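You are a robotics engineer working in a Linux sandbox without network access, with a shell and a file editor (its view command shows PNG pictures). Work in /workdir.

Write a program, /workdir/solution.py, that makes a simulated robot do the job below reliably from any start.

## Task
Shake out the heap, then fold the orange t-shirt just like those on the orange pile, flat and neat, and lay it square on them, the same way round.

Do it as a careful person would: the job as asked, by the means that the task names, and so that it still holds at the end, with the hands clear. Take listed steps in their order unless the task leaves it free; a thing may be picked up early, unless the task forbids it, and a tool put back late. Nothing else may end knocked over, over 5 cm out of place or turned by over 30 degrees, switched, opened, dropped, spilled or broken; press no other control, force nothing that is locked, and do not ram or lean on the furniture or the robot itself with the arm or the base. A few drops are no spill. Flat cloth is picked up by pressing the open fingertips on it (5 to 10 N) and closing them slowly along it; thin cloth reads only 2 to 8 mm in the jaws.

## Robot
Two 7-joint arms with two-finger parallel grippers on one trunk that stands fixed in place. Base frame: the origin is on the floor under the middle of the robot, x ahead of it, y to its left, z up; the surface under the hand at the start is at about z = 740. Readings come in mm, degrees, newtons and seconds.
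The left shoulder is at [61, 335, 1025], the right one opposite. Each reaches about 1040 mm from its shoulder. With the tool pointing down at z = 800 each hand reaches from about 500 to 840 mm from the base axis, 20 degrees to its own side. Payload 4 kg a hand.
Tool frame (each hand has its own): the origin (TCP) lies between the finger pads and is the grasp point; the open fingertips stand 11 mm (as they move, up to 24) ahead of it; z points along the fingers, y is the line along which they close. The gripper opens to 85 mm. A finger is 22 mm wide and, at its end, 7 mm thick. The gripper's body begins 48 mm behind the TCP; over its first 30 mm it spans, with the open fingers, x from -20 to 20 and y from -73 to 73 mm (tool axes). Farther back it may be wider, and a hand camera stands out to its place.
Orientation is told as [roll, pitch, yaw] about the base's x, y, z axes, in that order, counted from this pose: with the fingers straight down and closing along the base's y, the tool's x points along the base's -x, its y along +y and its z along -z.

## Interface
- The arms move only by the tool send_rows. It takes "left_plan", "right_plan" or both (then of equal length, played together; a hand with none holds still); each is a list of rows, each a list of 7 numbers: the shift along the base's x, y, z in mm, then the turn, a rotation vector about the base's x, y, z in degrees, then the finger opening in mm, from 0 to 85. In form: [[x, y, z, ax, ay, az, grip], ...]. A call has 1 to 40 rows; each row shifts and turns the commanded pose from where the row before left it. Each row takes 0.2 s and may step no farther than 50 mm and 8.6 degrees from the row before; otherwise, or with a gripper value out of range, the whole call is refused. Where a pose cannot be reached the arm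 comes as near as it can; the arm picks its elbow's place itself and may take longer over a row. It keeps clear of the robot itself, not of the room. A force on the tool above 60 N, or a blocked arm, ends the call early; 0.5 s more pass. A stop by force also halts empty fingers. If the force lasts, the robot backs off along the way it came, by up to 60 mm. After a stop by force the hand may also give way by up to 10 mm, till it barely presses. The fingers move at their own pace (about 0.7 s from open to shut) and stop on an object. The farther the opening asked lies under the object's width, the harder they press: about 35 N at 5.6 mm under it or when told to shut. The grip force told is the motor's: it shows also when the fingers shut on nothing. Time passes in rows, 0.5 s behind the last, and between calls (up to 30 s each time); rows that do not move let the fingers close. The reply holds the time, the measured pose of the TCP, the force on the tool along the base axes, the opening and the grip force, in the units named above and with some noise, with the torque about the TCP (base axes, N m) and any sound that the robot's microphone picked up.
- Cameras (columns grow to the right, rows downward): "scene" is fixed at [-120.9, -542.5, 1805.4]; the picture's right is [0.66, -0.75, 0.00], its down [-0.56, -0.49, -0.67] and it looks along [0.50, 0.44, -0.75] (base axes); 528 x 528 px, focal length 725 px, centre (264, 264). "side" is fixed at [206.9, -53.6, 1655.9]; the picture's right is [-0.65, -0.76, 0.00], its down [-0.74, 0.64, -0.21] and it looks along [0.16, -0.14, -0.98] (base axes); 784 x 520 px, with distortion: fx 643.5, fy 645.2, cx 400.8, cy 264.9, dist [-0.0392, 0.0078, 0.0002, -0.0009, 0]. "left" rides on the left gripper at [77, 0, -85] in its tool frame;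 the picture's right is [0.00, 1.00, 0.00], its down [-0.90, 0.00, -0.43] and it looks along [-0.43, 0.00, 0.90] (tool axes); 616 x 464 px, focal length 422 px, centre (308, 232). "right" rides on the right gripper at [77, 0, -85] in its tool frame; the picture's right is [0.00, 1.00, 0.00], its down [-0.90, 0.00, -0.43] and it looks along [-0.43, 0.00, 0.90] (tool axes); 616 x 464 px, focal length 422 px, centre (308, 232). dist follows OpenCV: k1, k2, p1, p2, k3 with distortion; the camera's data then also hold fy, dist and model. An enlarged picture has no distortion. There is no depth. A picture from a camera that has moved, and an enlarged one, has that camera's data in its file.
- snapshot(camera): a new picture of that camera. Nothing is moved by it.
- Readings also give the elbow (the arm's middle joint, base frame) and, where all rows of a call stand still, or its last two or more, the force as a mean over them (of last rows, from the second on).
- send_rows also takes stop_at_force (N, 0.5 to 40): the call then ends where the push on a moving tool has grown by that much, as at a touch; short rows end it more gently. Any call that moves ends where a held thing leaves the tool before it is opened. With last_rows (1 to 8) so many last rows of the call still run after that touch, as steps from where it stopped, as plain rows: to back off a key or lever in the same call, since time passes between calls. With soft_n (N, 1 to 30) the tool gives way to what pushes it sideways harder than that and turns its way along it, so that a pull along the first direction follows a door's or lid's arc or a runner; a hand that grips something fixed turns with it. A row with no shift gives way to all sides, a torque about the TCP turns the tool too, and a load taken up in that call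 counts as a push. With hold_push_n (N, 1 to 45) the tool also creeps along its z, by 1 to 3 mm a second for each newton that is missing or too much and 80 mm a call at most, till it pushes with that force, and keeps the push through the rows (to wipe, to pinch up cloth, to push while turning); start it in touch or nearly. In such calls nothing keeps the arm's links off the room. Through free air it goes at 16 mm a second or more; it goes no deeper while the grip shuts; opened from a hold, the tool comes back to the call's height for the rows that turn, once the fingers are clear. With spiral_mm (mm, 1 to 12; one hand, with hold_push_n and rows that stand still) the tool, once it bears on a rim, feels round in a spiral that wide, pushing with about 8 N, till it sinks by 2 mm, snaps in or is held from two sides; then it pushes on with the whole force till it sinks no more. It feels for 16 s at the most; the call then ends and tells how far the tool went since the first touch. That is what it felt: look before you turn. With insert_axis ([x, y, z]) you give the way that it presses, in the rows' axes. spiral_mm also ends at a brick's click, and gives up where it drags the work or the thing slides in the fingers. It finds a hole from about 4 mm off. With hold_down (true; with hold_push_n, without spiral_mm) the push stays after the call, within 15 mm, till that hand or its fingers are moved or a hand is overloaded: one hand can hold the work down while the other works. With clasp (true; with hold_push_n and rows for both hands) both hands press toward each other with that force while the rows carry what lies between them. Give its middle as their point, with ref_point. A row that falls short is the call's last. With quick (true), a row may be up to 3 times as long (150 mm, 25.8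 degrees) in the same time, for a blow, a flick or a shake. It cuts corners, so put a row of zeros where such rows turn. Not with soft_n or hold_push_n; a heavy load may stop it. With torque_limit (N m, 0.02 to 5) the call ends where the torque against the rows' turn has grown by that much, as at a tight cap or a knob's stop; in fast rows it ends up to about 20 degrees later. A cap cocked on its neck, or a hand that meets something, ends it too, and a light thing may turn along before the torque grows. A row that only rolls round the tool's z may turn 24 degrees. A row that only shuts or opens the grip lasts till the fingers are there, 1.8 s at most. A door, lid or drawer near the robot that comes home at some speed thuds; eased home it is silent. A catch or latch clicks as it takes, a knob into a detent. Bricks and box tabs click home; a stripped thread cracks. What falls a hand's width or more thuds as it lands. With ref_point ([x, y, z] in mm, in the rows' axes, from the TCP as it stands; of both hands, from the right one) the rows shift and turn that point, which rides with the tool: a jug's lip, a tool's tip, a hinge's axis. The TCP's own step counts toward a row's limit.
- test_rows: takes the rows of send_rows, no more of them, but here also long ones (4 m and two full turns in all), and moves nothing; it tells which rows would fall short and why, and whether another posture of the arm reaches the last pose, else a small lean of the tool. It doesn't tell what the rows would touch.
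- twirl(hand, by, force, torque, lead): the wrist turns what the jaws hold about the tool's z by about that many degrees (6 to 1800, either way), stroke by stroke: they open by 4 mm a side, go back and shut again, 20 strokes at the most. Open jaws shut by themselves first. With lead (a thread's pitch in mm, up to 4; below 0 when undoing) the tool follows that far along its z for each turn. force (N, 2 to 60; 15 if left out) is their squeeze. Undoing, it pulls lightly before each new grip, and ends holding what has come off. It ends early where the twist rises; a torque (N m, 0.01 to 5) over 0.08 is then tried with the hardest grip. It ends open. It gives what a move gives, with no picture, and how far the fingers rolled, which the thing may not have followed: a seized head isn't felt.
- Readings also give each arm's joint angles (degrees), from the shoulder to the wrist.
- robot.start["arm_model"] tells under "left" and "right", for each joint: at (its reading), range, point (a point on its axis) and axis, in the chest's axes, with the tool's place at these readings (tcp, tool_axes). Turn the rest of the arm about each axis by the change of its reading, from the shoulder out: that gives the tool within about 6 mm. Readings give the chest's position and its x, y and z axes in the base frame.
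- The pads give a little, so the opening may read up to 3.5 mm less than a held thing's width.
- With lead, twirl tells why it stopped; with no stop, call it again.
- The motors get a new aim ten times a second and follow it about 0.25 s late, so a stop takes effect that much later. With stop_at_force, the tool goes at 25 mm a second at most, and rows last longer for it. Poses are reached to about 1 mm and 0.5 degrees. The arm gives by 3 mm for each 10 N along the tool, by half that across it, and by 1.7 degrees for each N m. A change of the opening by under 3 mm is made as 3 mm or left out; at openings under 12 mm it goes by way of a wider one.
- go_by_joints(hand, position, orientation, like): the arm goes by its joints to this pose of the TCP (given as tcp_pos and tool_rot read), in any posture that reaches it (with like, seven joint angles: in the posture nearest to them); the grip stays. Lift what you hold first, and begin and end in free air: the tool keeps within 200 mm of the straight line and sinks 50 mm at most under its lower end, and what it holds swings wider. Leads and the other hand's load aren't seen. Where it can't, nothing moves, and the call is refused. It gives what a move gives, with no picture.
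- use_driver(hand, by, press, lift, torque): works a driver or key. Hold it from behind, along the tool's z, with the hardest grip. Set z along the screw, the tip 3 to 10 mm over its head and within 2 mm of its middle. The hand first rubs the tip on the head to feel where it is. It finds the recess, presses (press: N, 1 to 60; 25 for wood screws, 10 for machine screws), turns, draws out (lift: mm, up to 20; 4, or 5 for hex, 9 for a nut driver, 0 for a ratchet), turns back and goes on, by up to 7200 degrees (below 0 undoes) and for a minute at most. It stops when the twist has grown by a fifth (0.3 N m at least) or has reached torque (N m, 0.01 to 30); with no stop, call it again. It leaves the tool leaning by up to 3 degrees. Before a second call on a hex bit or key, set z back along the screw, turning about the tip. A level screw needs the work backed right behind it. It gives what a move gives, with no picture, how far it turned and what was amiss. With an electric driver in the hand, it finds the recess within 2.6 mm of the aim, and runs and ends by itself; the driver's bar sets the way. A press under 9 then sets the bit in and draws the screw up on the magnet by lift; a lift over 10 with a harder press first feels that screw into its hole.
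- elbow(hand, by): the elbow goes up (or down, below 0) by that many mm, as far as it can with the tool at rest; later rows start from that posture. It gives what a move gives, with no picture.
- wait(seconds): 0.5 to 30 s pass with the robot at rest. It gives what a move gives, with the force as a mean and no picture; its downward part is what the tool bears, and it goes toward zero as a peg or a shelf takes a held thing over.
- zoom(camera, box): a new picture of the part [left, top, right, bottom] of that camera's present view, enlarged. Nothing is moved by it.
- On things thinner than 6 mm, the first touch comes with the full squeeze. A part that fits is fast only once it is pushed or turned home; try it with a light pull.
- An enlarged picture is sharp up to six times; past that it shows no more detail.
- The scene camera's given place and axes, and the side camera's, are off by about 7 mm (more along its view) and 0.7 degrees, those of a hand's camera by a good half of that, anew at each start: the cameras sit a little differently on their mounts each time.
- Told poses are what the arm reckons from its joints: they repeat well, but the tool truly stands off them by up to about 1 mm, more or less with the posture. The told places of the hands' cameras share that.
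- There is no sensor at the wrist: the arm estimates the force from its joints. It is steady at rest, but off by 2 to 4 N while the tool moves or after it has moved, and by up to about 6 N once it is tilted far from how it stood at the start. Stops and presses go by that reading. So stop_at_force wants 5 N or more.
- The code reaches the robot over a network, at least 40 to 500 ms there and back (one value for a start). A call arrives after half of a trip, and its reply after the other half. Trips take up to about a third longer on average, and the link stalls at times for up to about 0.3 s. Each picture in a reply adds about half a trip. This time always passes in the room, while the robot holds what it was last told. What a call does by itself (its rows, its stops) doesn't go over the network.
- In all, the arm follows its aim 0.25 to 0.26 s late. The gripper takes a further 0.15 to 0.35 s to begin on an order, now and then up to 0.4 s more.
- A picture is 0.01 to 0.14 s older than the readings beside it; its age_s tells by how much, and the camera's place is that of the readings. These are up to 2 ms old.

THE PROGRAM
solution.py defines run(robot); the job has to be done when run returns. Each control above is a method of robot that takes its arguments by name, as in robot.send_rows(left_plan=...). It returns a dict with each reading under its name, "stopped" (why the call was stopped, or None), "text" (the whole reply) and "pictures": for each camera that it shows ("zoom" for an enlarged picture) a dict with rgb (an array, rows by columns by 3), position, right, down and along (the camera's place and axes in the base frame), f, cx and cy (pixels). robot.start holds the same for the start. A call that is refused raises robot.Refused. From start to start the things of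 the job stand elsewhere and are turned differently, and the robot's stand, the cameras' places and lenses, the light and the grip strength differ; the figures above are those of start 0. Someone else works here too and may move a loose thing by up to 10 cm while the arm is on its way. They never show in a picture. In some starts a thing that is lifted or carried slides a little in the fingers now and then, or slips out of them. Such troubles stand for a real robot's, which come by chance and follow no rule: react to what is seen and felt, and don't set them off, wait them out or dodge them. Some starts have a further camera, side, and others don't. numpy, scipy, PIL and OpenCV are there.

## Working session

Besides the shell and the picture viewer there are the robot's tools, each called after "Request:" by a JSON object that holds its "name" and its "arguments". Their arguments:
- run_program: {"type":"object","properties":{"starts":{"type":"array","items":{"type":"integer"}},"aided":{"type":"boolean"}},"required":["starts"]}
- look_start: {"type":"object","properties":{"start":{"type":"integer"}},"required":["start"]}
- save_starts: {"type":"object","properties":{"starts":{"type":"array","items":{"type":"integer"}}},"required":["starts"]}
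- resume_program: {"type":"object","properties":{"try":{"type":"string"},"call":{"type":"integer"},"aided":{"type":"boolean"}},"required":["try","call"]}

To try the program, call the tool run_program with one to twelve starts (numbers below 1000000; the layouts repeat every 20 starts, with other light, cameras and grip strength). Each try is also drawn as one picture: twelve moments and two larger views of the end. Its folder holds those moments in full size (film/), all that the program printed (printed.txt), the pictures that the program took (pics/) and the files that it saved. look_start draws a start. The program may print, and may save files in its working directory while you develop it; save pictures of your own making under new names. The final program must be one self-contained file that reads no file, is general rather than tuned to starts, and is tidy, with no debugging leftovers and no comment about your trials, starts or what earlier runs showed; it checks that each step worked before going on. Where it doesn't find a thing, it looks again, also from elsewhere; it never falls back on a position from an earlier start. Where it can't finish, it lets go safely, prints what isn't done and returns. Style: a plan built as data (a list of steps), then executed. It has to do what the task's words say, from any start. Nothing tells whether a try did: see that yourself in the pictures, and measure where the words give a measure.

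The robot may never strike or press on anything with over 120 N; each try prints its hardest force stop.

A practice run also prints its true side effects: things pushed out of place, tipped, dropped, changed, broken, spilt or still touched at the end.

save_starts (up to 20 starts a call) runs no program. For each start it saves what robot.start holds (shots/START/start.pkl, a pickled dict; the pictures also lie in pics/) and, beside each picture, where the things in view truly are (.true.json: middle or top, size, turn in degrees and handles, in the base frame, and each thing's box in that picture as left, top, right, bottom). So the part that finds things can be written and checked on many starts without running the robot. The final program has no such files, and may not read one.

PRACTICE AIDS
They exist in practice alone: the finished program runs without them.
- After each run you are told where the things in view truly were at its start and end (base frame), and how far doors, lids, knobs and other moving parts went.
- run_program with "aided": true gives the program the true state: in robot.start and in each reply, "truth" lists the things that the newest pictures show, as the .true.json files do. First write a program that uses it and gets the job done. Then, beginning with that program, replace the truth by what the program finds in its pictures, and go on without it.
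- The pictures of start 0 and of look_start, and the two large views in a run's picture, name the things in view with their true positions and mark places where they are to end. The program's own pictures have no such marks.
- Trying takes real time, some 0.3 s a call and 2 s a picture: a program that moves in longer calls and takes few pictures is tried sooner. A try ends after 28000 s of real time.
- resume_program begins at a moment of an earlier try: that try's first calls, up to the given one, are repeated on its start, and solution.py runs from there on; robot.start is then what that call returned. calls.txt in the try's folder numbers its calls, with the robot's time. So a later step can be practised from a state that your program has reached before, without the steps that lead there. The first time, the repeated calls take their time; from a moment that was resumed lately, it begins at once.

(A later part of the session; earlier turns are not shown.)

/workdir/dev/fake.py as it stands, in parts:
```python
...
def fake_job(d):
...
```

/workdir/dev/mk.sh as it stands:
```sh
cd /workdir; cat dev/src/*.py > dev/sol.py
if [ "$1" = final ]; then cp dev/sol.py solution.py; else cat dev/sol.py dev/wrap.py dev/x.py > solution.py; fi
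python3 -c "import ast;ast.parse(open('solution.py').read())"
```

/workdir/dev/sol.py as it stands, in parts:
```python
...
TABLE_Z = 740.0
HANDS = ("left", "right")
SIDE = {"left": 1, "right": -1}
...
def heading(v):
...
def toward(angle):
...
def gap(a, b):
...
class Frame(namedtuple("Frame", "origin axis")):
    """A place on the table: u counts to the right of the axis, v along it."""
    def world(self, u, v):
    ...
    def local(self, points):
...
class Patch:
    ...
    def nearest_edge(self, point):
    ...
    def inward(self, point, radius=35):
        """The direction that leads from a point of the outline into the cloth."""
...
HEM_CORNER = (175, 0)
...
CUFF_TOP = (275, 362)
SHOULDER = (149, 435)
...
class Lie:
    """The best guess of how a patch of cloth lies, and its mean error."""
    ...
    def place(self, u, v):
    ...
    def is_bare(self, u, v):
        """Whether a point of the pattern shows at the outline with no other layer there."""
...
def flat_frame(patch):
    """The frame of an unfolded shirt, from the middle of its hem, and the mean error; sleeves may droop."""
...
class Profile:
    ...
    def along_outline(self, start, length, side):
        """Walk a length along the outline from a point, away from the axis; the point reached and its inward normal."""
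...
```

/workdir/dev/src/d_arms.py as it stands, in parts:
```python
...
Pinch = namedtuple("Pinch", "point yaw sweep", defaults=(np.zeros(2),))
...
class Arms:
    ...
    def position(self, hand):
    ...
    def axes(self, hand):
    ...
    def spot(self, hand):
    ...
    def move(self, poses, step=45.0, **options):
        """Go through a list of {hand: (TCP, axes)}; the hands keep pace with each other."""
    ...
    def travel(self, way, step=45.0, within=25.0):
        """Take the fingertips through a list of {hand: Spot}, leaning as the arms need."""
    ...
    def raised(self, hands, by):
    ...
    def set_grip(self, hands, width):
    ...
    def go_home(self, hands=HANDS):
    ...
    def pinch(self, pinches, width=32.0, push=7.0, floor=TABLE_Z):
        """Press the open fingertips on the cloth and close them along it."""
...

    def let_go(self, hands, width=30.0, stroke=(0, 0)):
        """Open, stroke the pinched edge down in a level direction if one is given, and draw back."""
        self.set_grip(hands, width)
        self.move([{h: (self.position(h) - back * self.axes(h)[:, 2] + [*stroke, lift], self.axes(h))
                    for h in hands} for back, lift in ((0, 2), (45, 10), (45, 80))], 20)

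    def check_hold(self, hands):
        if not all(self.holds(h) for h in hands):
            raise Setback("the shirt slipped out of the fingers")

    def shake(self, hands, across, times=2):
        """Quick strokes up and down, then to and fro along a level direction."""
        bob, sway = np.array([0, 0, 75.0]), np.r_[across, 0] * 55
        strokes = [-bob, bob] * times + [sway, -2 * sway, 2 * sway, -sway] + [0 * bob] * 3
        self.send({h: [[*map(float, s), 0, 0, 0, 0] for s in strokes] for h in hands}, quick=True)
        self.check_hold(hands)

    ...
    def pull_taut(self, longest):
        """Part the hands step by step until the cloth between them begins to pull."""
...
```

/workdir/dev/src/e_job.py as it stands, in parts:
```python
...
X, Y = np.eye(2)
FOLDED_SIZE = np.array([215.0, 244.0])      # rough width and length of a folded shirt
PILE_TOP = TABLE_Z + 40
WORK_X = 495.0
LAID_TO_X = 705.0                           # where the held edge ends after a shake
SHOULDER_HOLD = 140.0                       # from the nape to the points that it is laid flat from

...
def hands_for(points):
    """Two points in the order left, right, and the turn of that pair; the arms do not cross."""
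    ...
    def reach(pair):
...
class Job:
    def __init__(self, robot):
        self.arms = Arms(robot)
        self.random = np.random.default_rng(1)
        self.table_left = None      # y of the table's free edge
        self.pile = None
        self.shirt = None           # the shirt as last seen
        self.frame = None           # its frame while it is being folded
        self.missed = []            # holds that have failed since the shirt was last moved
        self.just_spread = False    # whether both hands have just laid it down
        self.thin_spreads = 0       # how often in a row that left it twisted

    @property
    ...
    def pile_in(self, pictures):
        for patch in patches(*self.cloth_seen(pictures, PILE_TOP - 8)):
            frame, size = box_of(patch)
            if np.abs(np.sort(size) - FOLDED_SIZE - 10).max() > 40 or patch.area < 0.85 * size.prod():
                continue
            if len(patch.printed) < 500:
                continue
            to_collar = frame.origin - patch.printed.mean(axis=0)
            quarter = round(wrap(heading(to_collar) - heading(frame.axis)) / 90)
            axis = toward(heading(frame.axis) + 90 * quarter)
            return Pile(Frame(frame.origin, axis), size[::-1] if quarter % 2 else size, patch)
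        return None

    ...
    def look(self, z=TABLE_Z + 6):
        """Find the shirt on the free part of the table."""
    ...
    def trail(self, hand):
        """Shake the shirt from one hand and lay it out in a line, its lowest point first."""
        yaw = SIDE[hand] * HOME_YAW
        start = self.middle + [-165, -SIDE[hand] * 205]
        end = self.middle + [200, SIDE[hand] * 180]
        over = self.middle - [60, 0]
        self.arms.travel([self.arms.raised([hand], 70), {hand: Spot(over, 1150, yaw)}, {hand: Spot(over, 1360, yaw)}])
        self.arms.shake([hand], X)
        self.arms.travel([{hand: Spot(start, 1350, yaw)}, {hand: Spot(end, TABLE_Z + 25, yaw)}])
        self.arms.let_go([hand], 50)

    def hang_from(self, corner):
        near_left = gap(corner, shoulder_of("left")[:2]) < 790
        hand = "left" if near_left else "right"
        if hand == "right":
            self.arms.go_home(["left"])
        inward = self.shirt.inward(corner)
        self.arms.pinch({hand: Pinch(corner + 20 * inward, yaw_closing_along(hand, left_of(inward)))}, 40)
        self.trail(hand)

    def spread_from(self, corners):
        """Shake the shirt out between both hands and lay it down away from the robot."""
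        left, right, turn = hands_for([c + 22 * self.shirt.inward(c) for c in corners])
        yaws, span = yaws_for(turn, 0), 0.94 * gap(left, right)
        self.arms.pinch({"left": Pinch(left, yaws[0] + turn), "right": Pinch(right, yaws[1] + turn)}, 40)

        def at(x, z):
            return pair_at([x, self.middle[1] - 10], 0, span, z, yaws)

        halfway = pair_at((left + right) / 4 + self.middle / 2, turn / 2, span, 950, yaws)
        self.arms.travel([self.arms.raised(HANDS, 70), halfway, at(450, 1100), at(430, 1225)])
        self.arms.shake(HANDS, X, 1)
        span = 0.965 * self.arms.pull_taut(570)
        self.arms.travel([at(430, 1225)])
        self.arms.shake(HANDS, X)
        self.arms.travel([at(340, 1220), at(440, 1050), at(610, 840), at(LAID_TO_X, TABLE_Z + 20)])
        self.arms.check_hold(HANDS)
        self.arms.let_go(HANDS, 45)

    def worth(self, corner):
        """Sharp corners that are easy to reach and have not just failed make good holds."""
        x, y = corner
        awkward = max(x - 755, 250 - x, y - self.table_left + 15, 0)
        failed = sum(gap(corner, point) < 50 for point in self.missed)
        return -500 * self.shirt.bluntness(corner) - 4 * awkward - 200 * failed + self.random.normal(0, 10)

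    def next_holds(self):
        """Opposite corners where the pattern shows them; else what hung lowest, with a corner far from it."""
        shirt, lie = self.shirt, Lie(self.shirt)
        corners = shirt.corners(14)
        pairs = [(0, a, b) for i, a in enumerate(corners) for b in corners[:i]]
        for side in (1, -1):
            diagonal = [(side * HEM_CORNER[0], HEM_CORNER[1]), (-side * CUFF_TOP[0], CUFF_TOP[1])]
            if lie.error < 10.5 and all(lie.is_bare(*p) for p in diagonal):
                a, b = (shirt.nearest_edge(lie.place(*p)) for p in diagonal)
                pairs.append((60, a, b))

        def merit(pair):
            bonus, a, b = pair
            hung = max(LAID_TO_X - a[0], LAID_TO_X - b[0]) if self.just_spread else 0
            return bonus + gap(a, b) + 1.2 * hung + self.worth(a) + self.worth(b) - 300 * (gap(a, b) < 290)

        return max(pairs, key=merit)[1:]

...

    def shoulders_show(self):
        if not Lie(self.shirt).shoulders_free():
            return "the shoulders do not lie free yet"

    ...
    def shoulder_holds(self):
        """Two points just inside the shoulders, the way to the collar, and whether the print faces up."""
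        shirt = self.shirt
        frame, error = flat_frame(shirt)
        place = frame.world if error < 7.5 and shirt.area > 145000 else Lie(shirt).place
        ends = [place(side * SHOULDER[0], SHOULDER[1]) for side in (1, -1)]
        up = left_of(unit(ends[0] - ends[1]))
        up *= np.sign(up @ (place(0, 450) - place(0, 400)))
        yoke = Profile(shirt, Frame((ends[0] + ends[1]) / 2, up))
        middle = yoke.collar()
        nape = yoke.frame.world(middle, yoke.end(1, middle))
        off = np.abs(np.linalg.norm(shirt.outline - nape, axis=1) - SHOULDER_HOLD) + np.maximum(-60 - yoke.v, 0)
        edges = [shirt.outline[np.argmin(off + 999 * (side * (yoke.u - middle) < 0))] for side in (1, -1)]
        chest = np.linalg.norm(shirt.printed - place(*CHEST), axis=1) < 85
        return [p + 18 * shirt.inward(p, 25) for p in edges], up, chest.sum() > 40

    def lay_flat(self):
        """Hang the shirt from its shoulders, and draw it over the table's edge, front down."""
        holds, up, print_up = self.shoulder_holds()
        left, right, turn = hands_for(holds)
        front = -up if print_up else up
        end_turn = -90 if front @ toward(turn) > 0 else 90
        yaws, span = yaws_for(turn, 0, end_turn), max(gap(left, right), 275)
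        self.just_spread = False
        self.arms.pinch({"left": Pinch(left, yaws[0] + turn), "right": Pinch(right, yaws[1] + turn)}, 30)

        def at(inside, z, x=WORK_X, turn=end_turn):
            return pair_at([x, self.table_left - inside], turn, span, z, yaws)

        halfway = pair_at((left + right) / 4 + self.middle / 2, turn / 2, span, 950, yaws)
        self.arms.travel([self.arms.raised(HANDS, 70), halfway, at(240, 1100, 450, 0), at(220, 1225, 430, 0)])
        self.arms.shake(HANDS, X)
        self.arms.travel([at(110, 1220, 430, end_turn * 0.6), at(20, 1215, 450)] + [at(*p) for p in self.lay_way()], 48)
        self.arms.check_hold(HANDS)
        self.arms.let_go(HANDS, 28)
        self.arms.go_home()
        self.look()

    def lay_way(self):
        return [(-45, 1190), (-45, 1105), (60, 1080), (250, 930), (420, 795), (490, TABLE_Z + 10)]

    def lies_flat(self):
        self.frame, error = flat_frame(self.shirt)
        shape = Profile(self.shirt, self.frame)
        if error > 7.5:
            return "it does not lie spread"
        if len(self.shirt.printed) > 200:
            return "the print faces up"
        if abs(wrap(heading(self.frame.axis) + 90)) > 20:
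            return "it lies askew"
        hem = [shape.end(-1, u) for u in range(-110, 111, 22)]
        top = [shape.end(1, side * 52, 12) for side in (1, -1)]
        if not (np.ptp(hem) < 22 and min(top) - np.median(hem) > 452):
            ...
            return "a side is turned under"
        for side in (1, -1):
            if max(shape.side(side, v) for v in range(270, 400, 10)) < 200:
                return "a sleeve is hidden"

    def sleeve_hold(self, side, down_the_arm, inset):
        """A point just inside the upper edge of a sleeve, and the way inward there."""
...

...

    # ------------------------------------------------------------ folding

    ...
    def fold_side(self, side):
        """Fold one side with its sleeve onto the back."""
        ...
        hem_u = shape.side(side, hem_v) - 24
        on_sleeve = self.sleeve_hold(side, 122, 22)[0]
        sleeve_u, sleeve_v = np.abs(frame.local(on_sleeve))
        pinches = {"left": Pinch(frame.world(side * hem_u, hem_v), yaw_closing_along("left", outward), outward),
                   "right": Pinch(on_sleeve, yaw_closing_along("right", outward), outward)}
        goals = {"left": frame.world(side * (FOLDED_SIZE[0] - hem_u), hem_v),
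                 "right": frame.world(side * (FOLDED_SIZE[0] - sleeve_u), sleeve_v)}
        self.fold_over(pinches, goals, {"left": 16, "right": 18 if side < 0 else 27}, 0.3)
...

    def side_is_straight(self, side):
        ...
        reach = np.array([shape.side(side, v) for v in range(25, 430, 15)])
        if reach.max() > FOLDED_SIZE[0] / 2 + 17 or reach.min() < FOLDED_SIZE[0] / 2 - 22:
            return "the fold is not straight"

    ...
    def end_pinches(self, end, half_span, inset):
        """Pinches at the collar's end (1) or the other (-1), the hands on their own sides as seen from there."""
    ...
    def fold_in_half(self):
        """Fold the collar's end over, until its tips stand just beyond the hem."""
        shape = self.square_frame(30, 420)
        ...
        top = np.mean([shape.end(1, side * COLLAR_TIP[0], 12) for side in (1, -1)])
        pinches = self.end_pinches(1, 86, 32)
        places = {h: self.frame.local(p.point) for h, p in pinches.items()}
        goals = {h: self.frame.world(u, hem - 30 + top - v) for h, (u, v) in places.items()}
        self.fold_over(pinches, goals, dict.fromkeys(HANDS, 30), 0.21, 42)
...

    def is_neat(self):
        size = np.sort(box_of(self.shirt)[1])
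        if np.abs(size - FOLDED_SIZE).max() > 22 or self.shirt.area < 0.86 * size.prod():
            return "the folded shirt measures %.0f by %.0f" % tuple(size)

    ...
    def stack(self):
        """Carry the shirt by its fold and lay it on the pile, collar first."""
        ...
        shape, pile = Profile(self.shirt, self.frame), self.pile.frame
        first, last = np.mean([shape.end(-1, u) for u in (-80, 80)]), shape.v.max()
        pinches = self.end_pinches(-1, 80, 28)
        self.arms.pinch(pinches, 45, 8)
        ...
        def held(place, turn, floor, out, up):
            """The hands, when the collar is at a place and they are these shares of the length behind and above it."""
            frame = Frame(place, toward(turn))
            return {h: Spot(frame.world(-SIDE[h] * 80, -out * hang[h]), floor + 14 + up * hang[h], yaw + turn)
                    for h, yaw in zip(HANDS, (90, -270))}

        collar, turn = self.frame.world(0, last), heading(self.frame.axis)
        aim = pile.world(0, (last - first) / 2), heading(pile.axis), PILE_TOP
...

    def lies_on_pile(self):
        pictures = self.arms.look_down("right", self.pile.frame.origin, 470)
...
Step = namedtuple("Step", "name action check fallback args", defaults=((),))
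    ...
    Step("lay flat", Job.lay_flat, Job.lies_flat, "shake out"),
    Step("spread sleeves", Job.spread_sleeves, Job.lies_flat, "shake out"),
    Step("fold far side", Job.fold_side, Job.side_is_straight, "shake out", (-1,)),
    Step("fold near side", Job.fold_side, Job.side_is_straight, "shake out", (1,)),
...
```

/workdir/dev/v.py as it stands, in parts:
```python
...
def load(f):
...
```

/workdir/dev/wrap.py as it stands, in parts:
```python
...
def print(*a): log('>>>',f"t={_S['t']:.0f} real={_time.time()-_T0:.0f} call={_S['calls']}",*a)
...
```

View /workdir/dev/o.jpg

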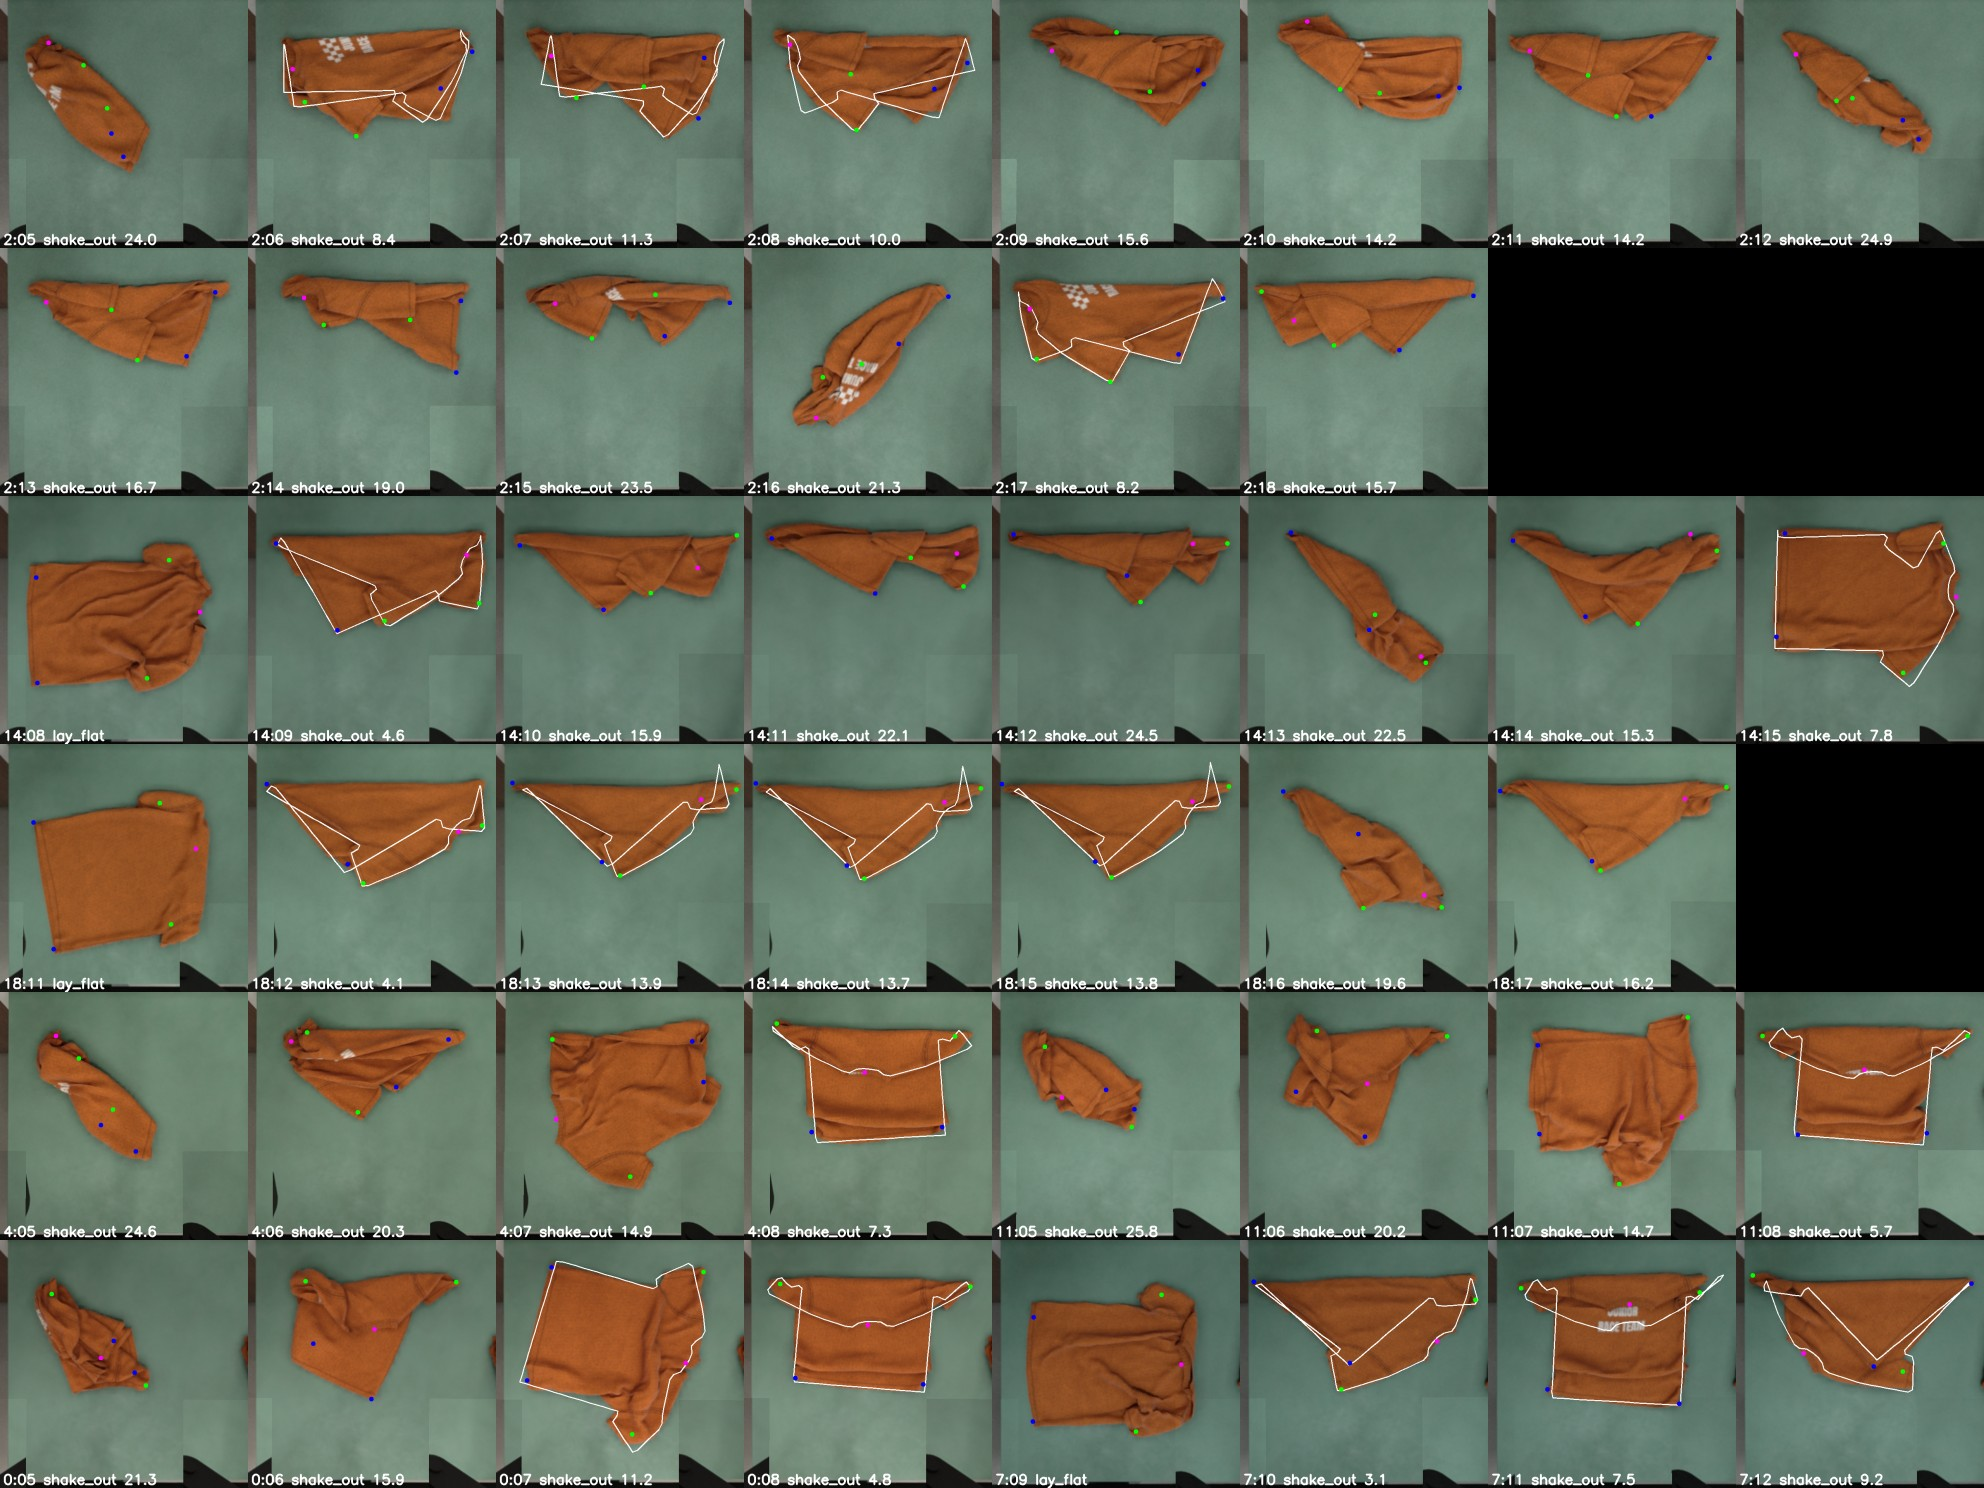

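```bash
cd /workdir && python3 - <<'EOF'
p='dev/src/d_arms.py'; s=open(p).read()
a=s.index("    def let_go("); b=s.index("    def check_hold(")
s=s[:a]+'''    def let_go(self, hands, width=30.0, stroke=(0, 0)):
        """Open and draw back; with a level stroke, the fingers brush the pinched edge down as they open."""
        self.set_grip(hands, 16 if np.any(stroke) else width)
        self.grip.update({h: float(width) for h in hands})
        self.move([{h: (self.position(h) - back * self.axes(h)[:, 2] + [*stroke, lift], self.axes(h))
                    for h in hands} for back, lift in ((0, 4), (45, 10), (45, 80))], 15)

'''+s[b:]
s=s.replace("np.array([0, 0, 75.0]), np.r_[across, 0] * 55","np.array([0, 0, 110.0]), np.r_[across, 0] * 70")
open(p,'w').write(s)

p='dev/src/e_job.py'; s=open(p).read()
s=s.replace("FOLDED_SIZE = np.array([215.0, 244.0])      # rough width and length of a folded shirt","FOLDED_SIZE = np.array([204.0, 234.0])      # width and length of a folded shirt\nFOLD_LINE = 97.0                            # from the middle line to each side fold")
s=s.replace("np.abs(np.sort(size) - FOLDED_SIZE - 10).max() > 40","np.abs(np.sort(size) - FOLDED_SIZE - 15).max() > 40")
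s=s.replace("SHOULDER_HOLD = 140.0 ","SHOULDER_HOLD = 142.0 ")
s=s.replace('''        self.just_spread = False    # whether both hands have just laid it down
        self.thin_spreads = 0       # how often in a row that left it twisted
''','''        self.used = []              # where the last holds lie, and how often in a row each was used
        self.thin_spreads = 0       # how often in a row both hands have left it twisted
        self.lays = 0               # how often it has been laid out from its shoulders
''')
s=s.replace('''        self.arms.let_go([hand], 50)

''','''        self.arms.let_go([hand], 50)
        return [end]

''')
s=s.replace('''        self.trail(hand)

    def spread_from(self, corners):
        """Shake the shirt out between both hands and lay it down away from the robot."""
        left, right, turn = hands_for([c + 22 * self.shirt.inward(c) for c in corners])
''','''        return self.trail(hand)

    def spread_from(self, corners, turn):
        """Shake the shirt out between both hands and draw it over the table, away from the robot."""
        left, right = (c + 22 * self.shirt.inward(c) for c in corners)
''')
a=s.index("        self.arms.travel([self.arms.raised(HANDS, 70), halfway, at(450, 1100), at(430, 1225)])"); b=s.index("    def worth(")
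s=s[:a]+'''        self.arms.travel([self.arms.raised(HANDS, 70), halfway, at(450, 1100), at(430, SHAKE_Z)])
        self.arms.shake(HANDS, X, 1)
        span = 0.965 * self.arms.pull_taut(570)
        self.arms.travel([at(430, SHAKE_Z)])
        self.arms.shake(HANDS, X)
        hang = np.interp(span, [400, 490], [430, 310])
        self.arms.travel([at(x, TABLE_Z + 20 + hang * share) for x, share in
                          ((300, 1.12), (290, 1), (400, 0.84), (520, 0.56), (640, 0.18), (LAID_TO_X, 0))])
        self.arms.check_hold(HANDS)
        self.arms.let_go(HANDS, 45)
        return [spot.point for spot in at(LAID_TO_X, TABLE_Z).values()]

'''+s[b:]
s=s.replace("LAID_TO_X = 705.0 ","SHAKE_Z = 1260.0\nLAID_TO_X = 705.0 ")
a=s.index("    def next_holds("); b=s.index("    def shoulders_show(")
s=s[:a]+'''    def uses(self, corner):
        return max((count for point, count in self.used if gap(corner, point) < 70), default=0)

    def next_holds(self):
        """Opposite corners where the pattern shows them; else what hung lowest, with a corner far from it."""
        shirt, lie = self.shirt, Lie(self.shirt)
        corners = shirt.corners(14)
        pairs = [(-70 * (self.uses(a) ** 2 + self.uses(b) ** 2), a, b)
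                 for i, a in enumerate(corners) for b in corners[:i]]
        for side in (1, -1):
            diagonal = [(side * HEM_CORNER[0], HEM_CORNER[1]), (-side * CUFF_TOP[0], CUFF_TOP[1])]
            if lie.error < 10.5 and all(lie.is_bare(*p) for p in diagonal):
                a, b = (shirt.nearest_edge(lie.place(*p)) for p in diagonal)
                pairs.append((60 - 300 * min(self.uses(a), self.uses(b)), a, b))
        # Of a shirt laid out lengthwise, one diagonal keeps the yoke's upper face up; the other turns it over.
        keep_face = (len(shirt.printed) < 200) == (self.lays % 4 != 3)

        def merit(pair):
            bonus, a, b = pair
            if len(self.used) == 2:
                bonus += 1.2 * (LAID_TO_X - min(a[0], b[0]))
            if self.lays and not self.used:
                bonus += 100 * ((hands_for([a, b])[2] > 0) == keep_face)
            return bonus + gap(a, b) + self.worth(a) + self.worth(b) - 300 * (gap(a, b) < 290)

        return max(pairs, key=merit)[1:]

    def shake_out(self):
        """Lift and shake the shirt by the best holds that show."""
        *holds, turn = hands_for(self.next_holds())
        after_spread = len(self.used) == 2
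        self.thin_spreads = self.thin_spreads + 1 if after_spread and self.shirt.area < 80000 else 0
        one_handed = gap(*holds) < 290 or self.thin_spreads > 2
        if one_handed:
            holds = [max(holds, key=lambda p: self.worth(p) + (-p[0] if after_spread else gap(p, self.shirt.centre)))]
        counts = [self.uses(p) + 1 for p in holds]
        self.missed += holds
        ends = self.hang_from(holds[0]) if one_handed else self.spread_from(holds, turn)
        self.used, self.missed = list(zip(ends, counts)), []
        self.arms.go_home()
        self.look()

'''+s[b:]
a=s.index("        frame, error = flat_frame(shirt)\n"); b=s.index("        ends = [place(side")
s=s[:a]+"        place = Lie(shirt).place\n"+s[b:]
s=s.replace('''        self.just_spread = False
        self.arms.pinch({"left": Pinch(left, yaws[0] + turn), "right": Pinch(right, yaws[1] + turn)}, 30)
''','''        self.arms.pinch({"left": Pinch(left, yaws[0] + turn), "right": Pinch(right, yaws[1] + turn)}, 30)
        self.used, self.lays = [], self.lays + 1
''')
s=s.replace("at(220, 1225, 430, 0)])","at(220, SHAKE_Z, 430, 0)])")
s=s.replace("return [(-45, 1190), (-45, 1105), (60, 1080), (250, 930), (420, 795), (490, TABLE_Z + 10)]","return [(-45, 1190), (-45, 1105), (60, 1070), (250, 905), (400, 830), (470, 805), (468, 753), (490, 750)]")
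s=s.replace("range(270, 400, 10)) < 200","range(270, 400, 10)) < 215")
a=s.index("    def sleeve_hold("); b=s.index("    # ------------------------------------------------------------ folding")
s=s[:a]+s[b:]
s=s.replace('''        on_sleeve = self.sleeve_hold(side, 122, 22)[0]
        sleeve_u, sleeve_v = np.abs(frame.local(on_sleeve))
''','''        edge, inward = shape.along_outline(frame.world(side * SHOULDER[0], SHOULDER[1]), 120, side)
        on_sleeve = edge + 22 * inward
        sleeve_u, sleeve_v = np.abs(frame.local(on_sleeve))
        slack = max(240 - sleeve_u, 0) / 4
''')
s=s.replace("side * (FOLDED_SIZE[0] - hem_u)","side * (2 * FOLD_LINE - hem_u)").replace("side * (FOLDED_SIZE[0] - sleeve_u)","side * (2 * FOLD_LINE - sleeve_u - slack)")
s=s.replace("if reach.max() > FOLDED_SIZE[0] / 2 + 17 or reach.min() < FOLDED_SIZE[0] / 2 - 22:","if reach.max() > FOLD_LINE + 20 or reach.min() < FOLD_LINE - 22:")
s=s.replace("hem - 30 + top - v","hem - 58 + top - v").replace("until its tips stand just beyond the hem","until it hides the hem")
s=s.replace("self.end_pinches(1, 86, 32)","self.end_pinches(1, 78, 32)")
s=s.replace("self.end_pinches(-1, 80, 28)","self.end_pinches(-1, 76, 28)").replace("-SIDE[h] * 80, -out","-SIDE[h] * 76, -out").replace("for u in (-80, 80)]), shape","for u in (-70, 70)]), shape")
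a=s.index("        collar, turn = self.frame.world(0, last)"); b=s.index("    def lies_on_pile(")
s=s[:a]+'''        centre, reach = self.frame.world(0, (first + last) / 2), (last - first) / 2
        turns = heading(self.frame.axis) * np.array([1, 0.55, 0.1, 0, 0])
        lift = zip(turns, (0.98, 0.94, 0.8, 0.45, 0.3), (0.12, 0.28, 0.58, 1, 1.3))
        aim = pile.world(0, reach), heading(pile.axis), PILE_TOP
        self.arms.travel([held(centre + toward(turn) * reach, turn, TABLE_Z, out, up) for turn, out, up in lift]
                         + [held(*aim, 0, 1.13)], 32)
        self.arms.travel([held(*aim, out, up)
                          for out, up in ((0, 1.04), (0.24, 0.93), (0.6, 0.61), (0.88, 0.25), (1, 0.04))], 22)
        self.arms.check_hold(HANDS)
        self.arms.let_go(HANDS, 45, -22 * pile.axis)
        self.arms.go_home()

'''+s[b:]
s=s.replace('''    Step("spread sleeves", Job.spread_sleeves, Job.lies_flat, "shake out"),\n''','')
s=s.replace('''        if np.abs(size - FOLDED_SIZE).max() > 22''','''        if np.abs(size - FOLDED_SIZE).max() > 26''')
open(p,'w').write(s)
EOF
cat > dev/x.py <<'EOF'
MOST_STEPS=15
EOF
bash dev/mk.sh; cat > dev/t.py <<'EOF'
exec(open('/workdir/dev/fake.py').read())
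def P(s,n): return fake_job(load(glob.glob(f'runs/024_start{s}/L{n:02d}*')[0]))
K=P(1,4); K.shake_out(); print(K.used)
K=P(1,5); K.used=[(np.array([695,180]),1)]; K.shake_out(); print(K.used)
for s,n in ((1,8),(1,10),(7,8),(9,9),(14,8),(18,11),(7,9),(8,9)):
    K=P(s,n); K.lays=1; print(s,n,K.lies_flat(),hands_for(K.next_holds()))
K=P(1,9); K.lay_flat()
K=P(1,13); print(K.lies_flat()); K.fold_side(-1)
K=P(1,16); K.fold_in_half()
K=P(1,17); K.frame=Frame(K.shirt.centre,Y); K.stack()
for s in (0,1,3,4,7,8,9,11,14,15,18):
    for f in sorted(glob.glob(f'runs/024_start{s}/L*lay_flat*')):
        K=fake_job(load(f)); r=K.lies_flat()
        if not r or 'sleeve' in r: print(s,f[-16:-13],r,end='; ')
EOF
python3 dev/t.py
```

```text
[(array([695., 175.]), 1)]
[(array([705., 262.]), 2), (array([ 705., -292.]), 1)]
1 8 it does not lie spread (array([301., 203.]), array([ 697., -149.]), 48.36646066342979)
1 10 None (array([306., 222.]), array([ 550., -260.]), 26.849630523228598)
7 8 the print faces up (array([636., 227.]), array([ 428., -248.]), -23.64835822229236)
9 9 the hem or the collar is turned under (array([370., 115.]), array([ 658., -318.]), 33.62895205101111)
14 8 it does not lie spread (array([329., 136.]), array([ 574., -327.]), 27.885898307890727)
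18 11 the hem or the collar is turned under (array([279.,  61.]), array([ 675., -309.]), 46.94401902493621)
7 9 it does not lie spread (array([338., 201.]), array([ 677., -189.]), 40.99817341989018)
8 9 the hem or the collar is turned under (array([297., 202.]), array([ 753., -132.]), 53.77885910864239)
None
0 L10 None; 1 L10 None; 1 L13 None; 4 L12 None; 7 L17 None; 8 L11 a sleeve is hidden; 8 L16 None; 11 L12 a sleeve is hidden; 11 L13 None; 11 L15 None; 14 L18 a sleeve is hidden; 15 L11 None; 
```

```bash
cd /workdir; wc -l dev/src/*.py dev/*.py; cat dev/src/a_head.py dev/src/b_vision.py
```

```text
    56 dev/src/a_head.py
    88 dev/src/b_vision.py
   186 dev/src/c_pattern.py
   216 dev/src/d_arms.py
   464 dev/src/e_job.py
    35 dev/base0.py
    71 dev/base1.py
   149 dev/base2.py
    40 dev/base3.py
    21 dev/base4.py
     9 dev/base5.py
    14 dev/ds.py
    19 dev/e1.py
    13 dev/e10.py
    13 dev/e11.py
     8 dev/e12.py
    14 dev/e13.py
    53 dev/e2.py
    23 dev/e3.py
    13 dev/e4.py
    12 dev/e5.py
     7 dev/e6.py
    10 dev/e7.py
     9 dev/e8.py
    18 dev/e9.py
    31 dev/fake.py
    15 dev/fit2.py
     9 dev/g.py
    32 dev/kin.py
    14 dev/mont.py
    21 dev/ov.py
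    17 dev/pairs.py
    17 dev/rect.py
  1010 dev/sol.py
    14 dev/t.py
    35 dev/tfit.py
    59 dev/v.py
    25 dev/viewlook.py
    53 dev/wrap.py
     1 dev/x.py
  2914 total
"""Shake out a heaped t-shirt, fold it like those on the pile, and lay it on them.

Lengths are in mm and angles in degrees, in the robot's base frame.
"""
from collections import namedtuple

import cv2
import numpy as np
from scipy.spatial.transform import Rotation

TABLE_Z = 740.0
HANDS = ("left", "right")
SIDE = {"left": 1, "right": -1}


class Setback(Exception):
    """A step did not work; the plan goes on from that step's fallback."""


# ---------------------------------------------------------------- geometry

def unit(v):
    v = np.asarray(v, float)
    return v / max(np.linalg.norm(v), 1e-9)


def heading(v):
    return float(np.degrees(np.arctan2(v[1], v[0])))


def toward(angle):
    return np.array([np.cos(np.radians(angle)), np.sin(np.radians(angle))])


def left_of(v):
    return np.array([-v[1], v[0]])


def wrap(angle):
    return (angle + 180) % 360 - 180


def gap(a, b):
    return float(np.linalg.norm(np.asarray(a, float) - b))


class Frame(namedtuple("Frame", "origin axis")):
    """A place on the table: u counts to the right of the axis, v along it."""

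    def world(self, u, v):
        return self.origin - left_of(self.axis) * u + self.axis * v

    def local(self, points):
        offset = np.asarray(points, float) - self.origin
        return -offset @ left_of(self.axis), offset @ self.axis


# ---------------------------------------------------------------- pictures

MAP_CORNER = np.array([150.0, -900.0])      # top views have one cell per mm
MAP_X, MAP_Y = np.meshgrid(MAP_CORNER[0] + np.arange(730.0),
                           MAP_CORNER[1] + np.arange(1350.0), indexing="ij")


def top_view(picture, z):
    """The picture as a map of the level plane at height z; black where unseen."""
    offset = np.dstack([MAP_X, MAP_Y, np.full(MAP_X.shape, z)]) - picture["position"]
    depth = np.maximum(offset @ picture["along"], 1.0)
    col = offset @ picture["right"] / depth * picture["f"] + picture["cx"] - 0.5
    row = offset @ picture["down"] / depth * picture["f"] + picture["cy"] - 0.5
    smooth = cv2.GaussianBlur(picture["rgb"].astype(np.float32), (0, 0), 0.7)
    return cv2.remap(smooth, col.astype(np.float32), row.astype(np.float32), cv2.INTER_LINEAR)


def disc(size):
    return cv2.getStructuringElement(cv2.MORPH_ELLIPSE, (size, size))


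def morph(mask, operation, size):
    return cv2.morphologyEx(mask.astype(np.uint8), operation, disc(size)) > 0


def cloth_in(view):
    """Masks of the orange cloth with its print, and of the print alone."""
    red, green, blue = np.moveaxis(view + 3, 2, 0)
    orange = morph((red > 1.45 * green) & (red > 2.0 * blue), cv2.MORPH_OPEN, 3)
    if not orange.any():
        return orange, orange
    pale = (red > 0.88 * green) & (blue > 2.2 * np.median(blue[orange]))
    pale &= (red > 0.7 * np.median(red[orange])) & morph(orange, cv2.MORPH_CLOSE, 31)
    return morph(orange | pale, cv2.MORPH_CLOSE, 5), morph(pale, cv2.MORPH_OPEN, 3)


def signed_distance(mask):
    inside = mask.astype(np.uint8)
    return (cv2.distanceTransform(1 - inside, cv2.DIST_L2, 5)
            - cv2.distanceTransform(inside, cv2.DIST_L2, 5))


def look_up(field, corner, a, b):
    rows = np.clip(np.rint(a - corner[0]), 0, field.shape[0] - 1).astype(int)
    cols = np.clip(np.rint(b - corner[1]), 0, field.shape[1] - 1).astype(int)
    return field[rows, cols]


class Patch:
    """One connected piece of cloth in a top view."""

    def __init__(self, contour, pale):
        self.mask = cv2.fillPoly(np.zeros(pale.shape, np.uint8), [contour], 1) > 0
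        self.outline = contour[:, 0, ::-1] + MAP_CORNER
        self.points = np.argwhere(self.mask) + MAP_CORNER
        self.printed = np.argwhere(self.mask & pale) + MAP_CORNER
        self.area = len(self.points)
        self.centre = self.points.mean(axis=0)
        self.distance = signed_distance(self.mask)
        self.hull = cv2.convexHull(self.outline.astype(np.float32))[:, 0].astype(float)

    def outside(self, x, y):
        """How far points lie outside the patch; below zero inside."""
        return look_up(self.distance, MAP_CORNER, x, y)

    def nearest_edge(self, point):
        return self.outline[np.argmin(np.linalg.norm(self.outline - point, axis=1))]

    def inward(self, point, radius=35):
        """The direction that leads from a point of the outline into the cloth."""
        near = self.points[np.linalg.norm(self.points - point, axis=1) < radius]
        return unit(near.mean(axis=0) - point)

    def corners(self, tolerance):
        return cv2.approxPolyDP(self.hull.astype(np.float32), tolerance, True)[:, 0].astype(float)

    def bluntness(self, point, radius=70):
        """The share of a disc round a point that the cloth covers: a quarter at a square corner."""
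        return (np.linalg.norm(self.points - point, axis=1) < radius).sum() / (np.pi * radius ** 2)


def patches(cloth, pale, least=2500):
    """The pieces of cloth in a mask, largest first."""
    contours = cv2.findContours(cloth.astype(np.uint8), cv2.RETR_EXTERNAL, cv2.CHAIN_APPROX_NONE)[0]
    large = [c for c in contours if cv2.contourArea(c) >= least]
    return [Patch(c, pale) for c in sorted(large, key=cv2.contourArea, reverse=True)]
```

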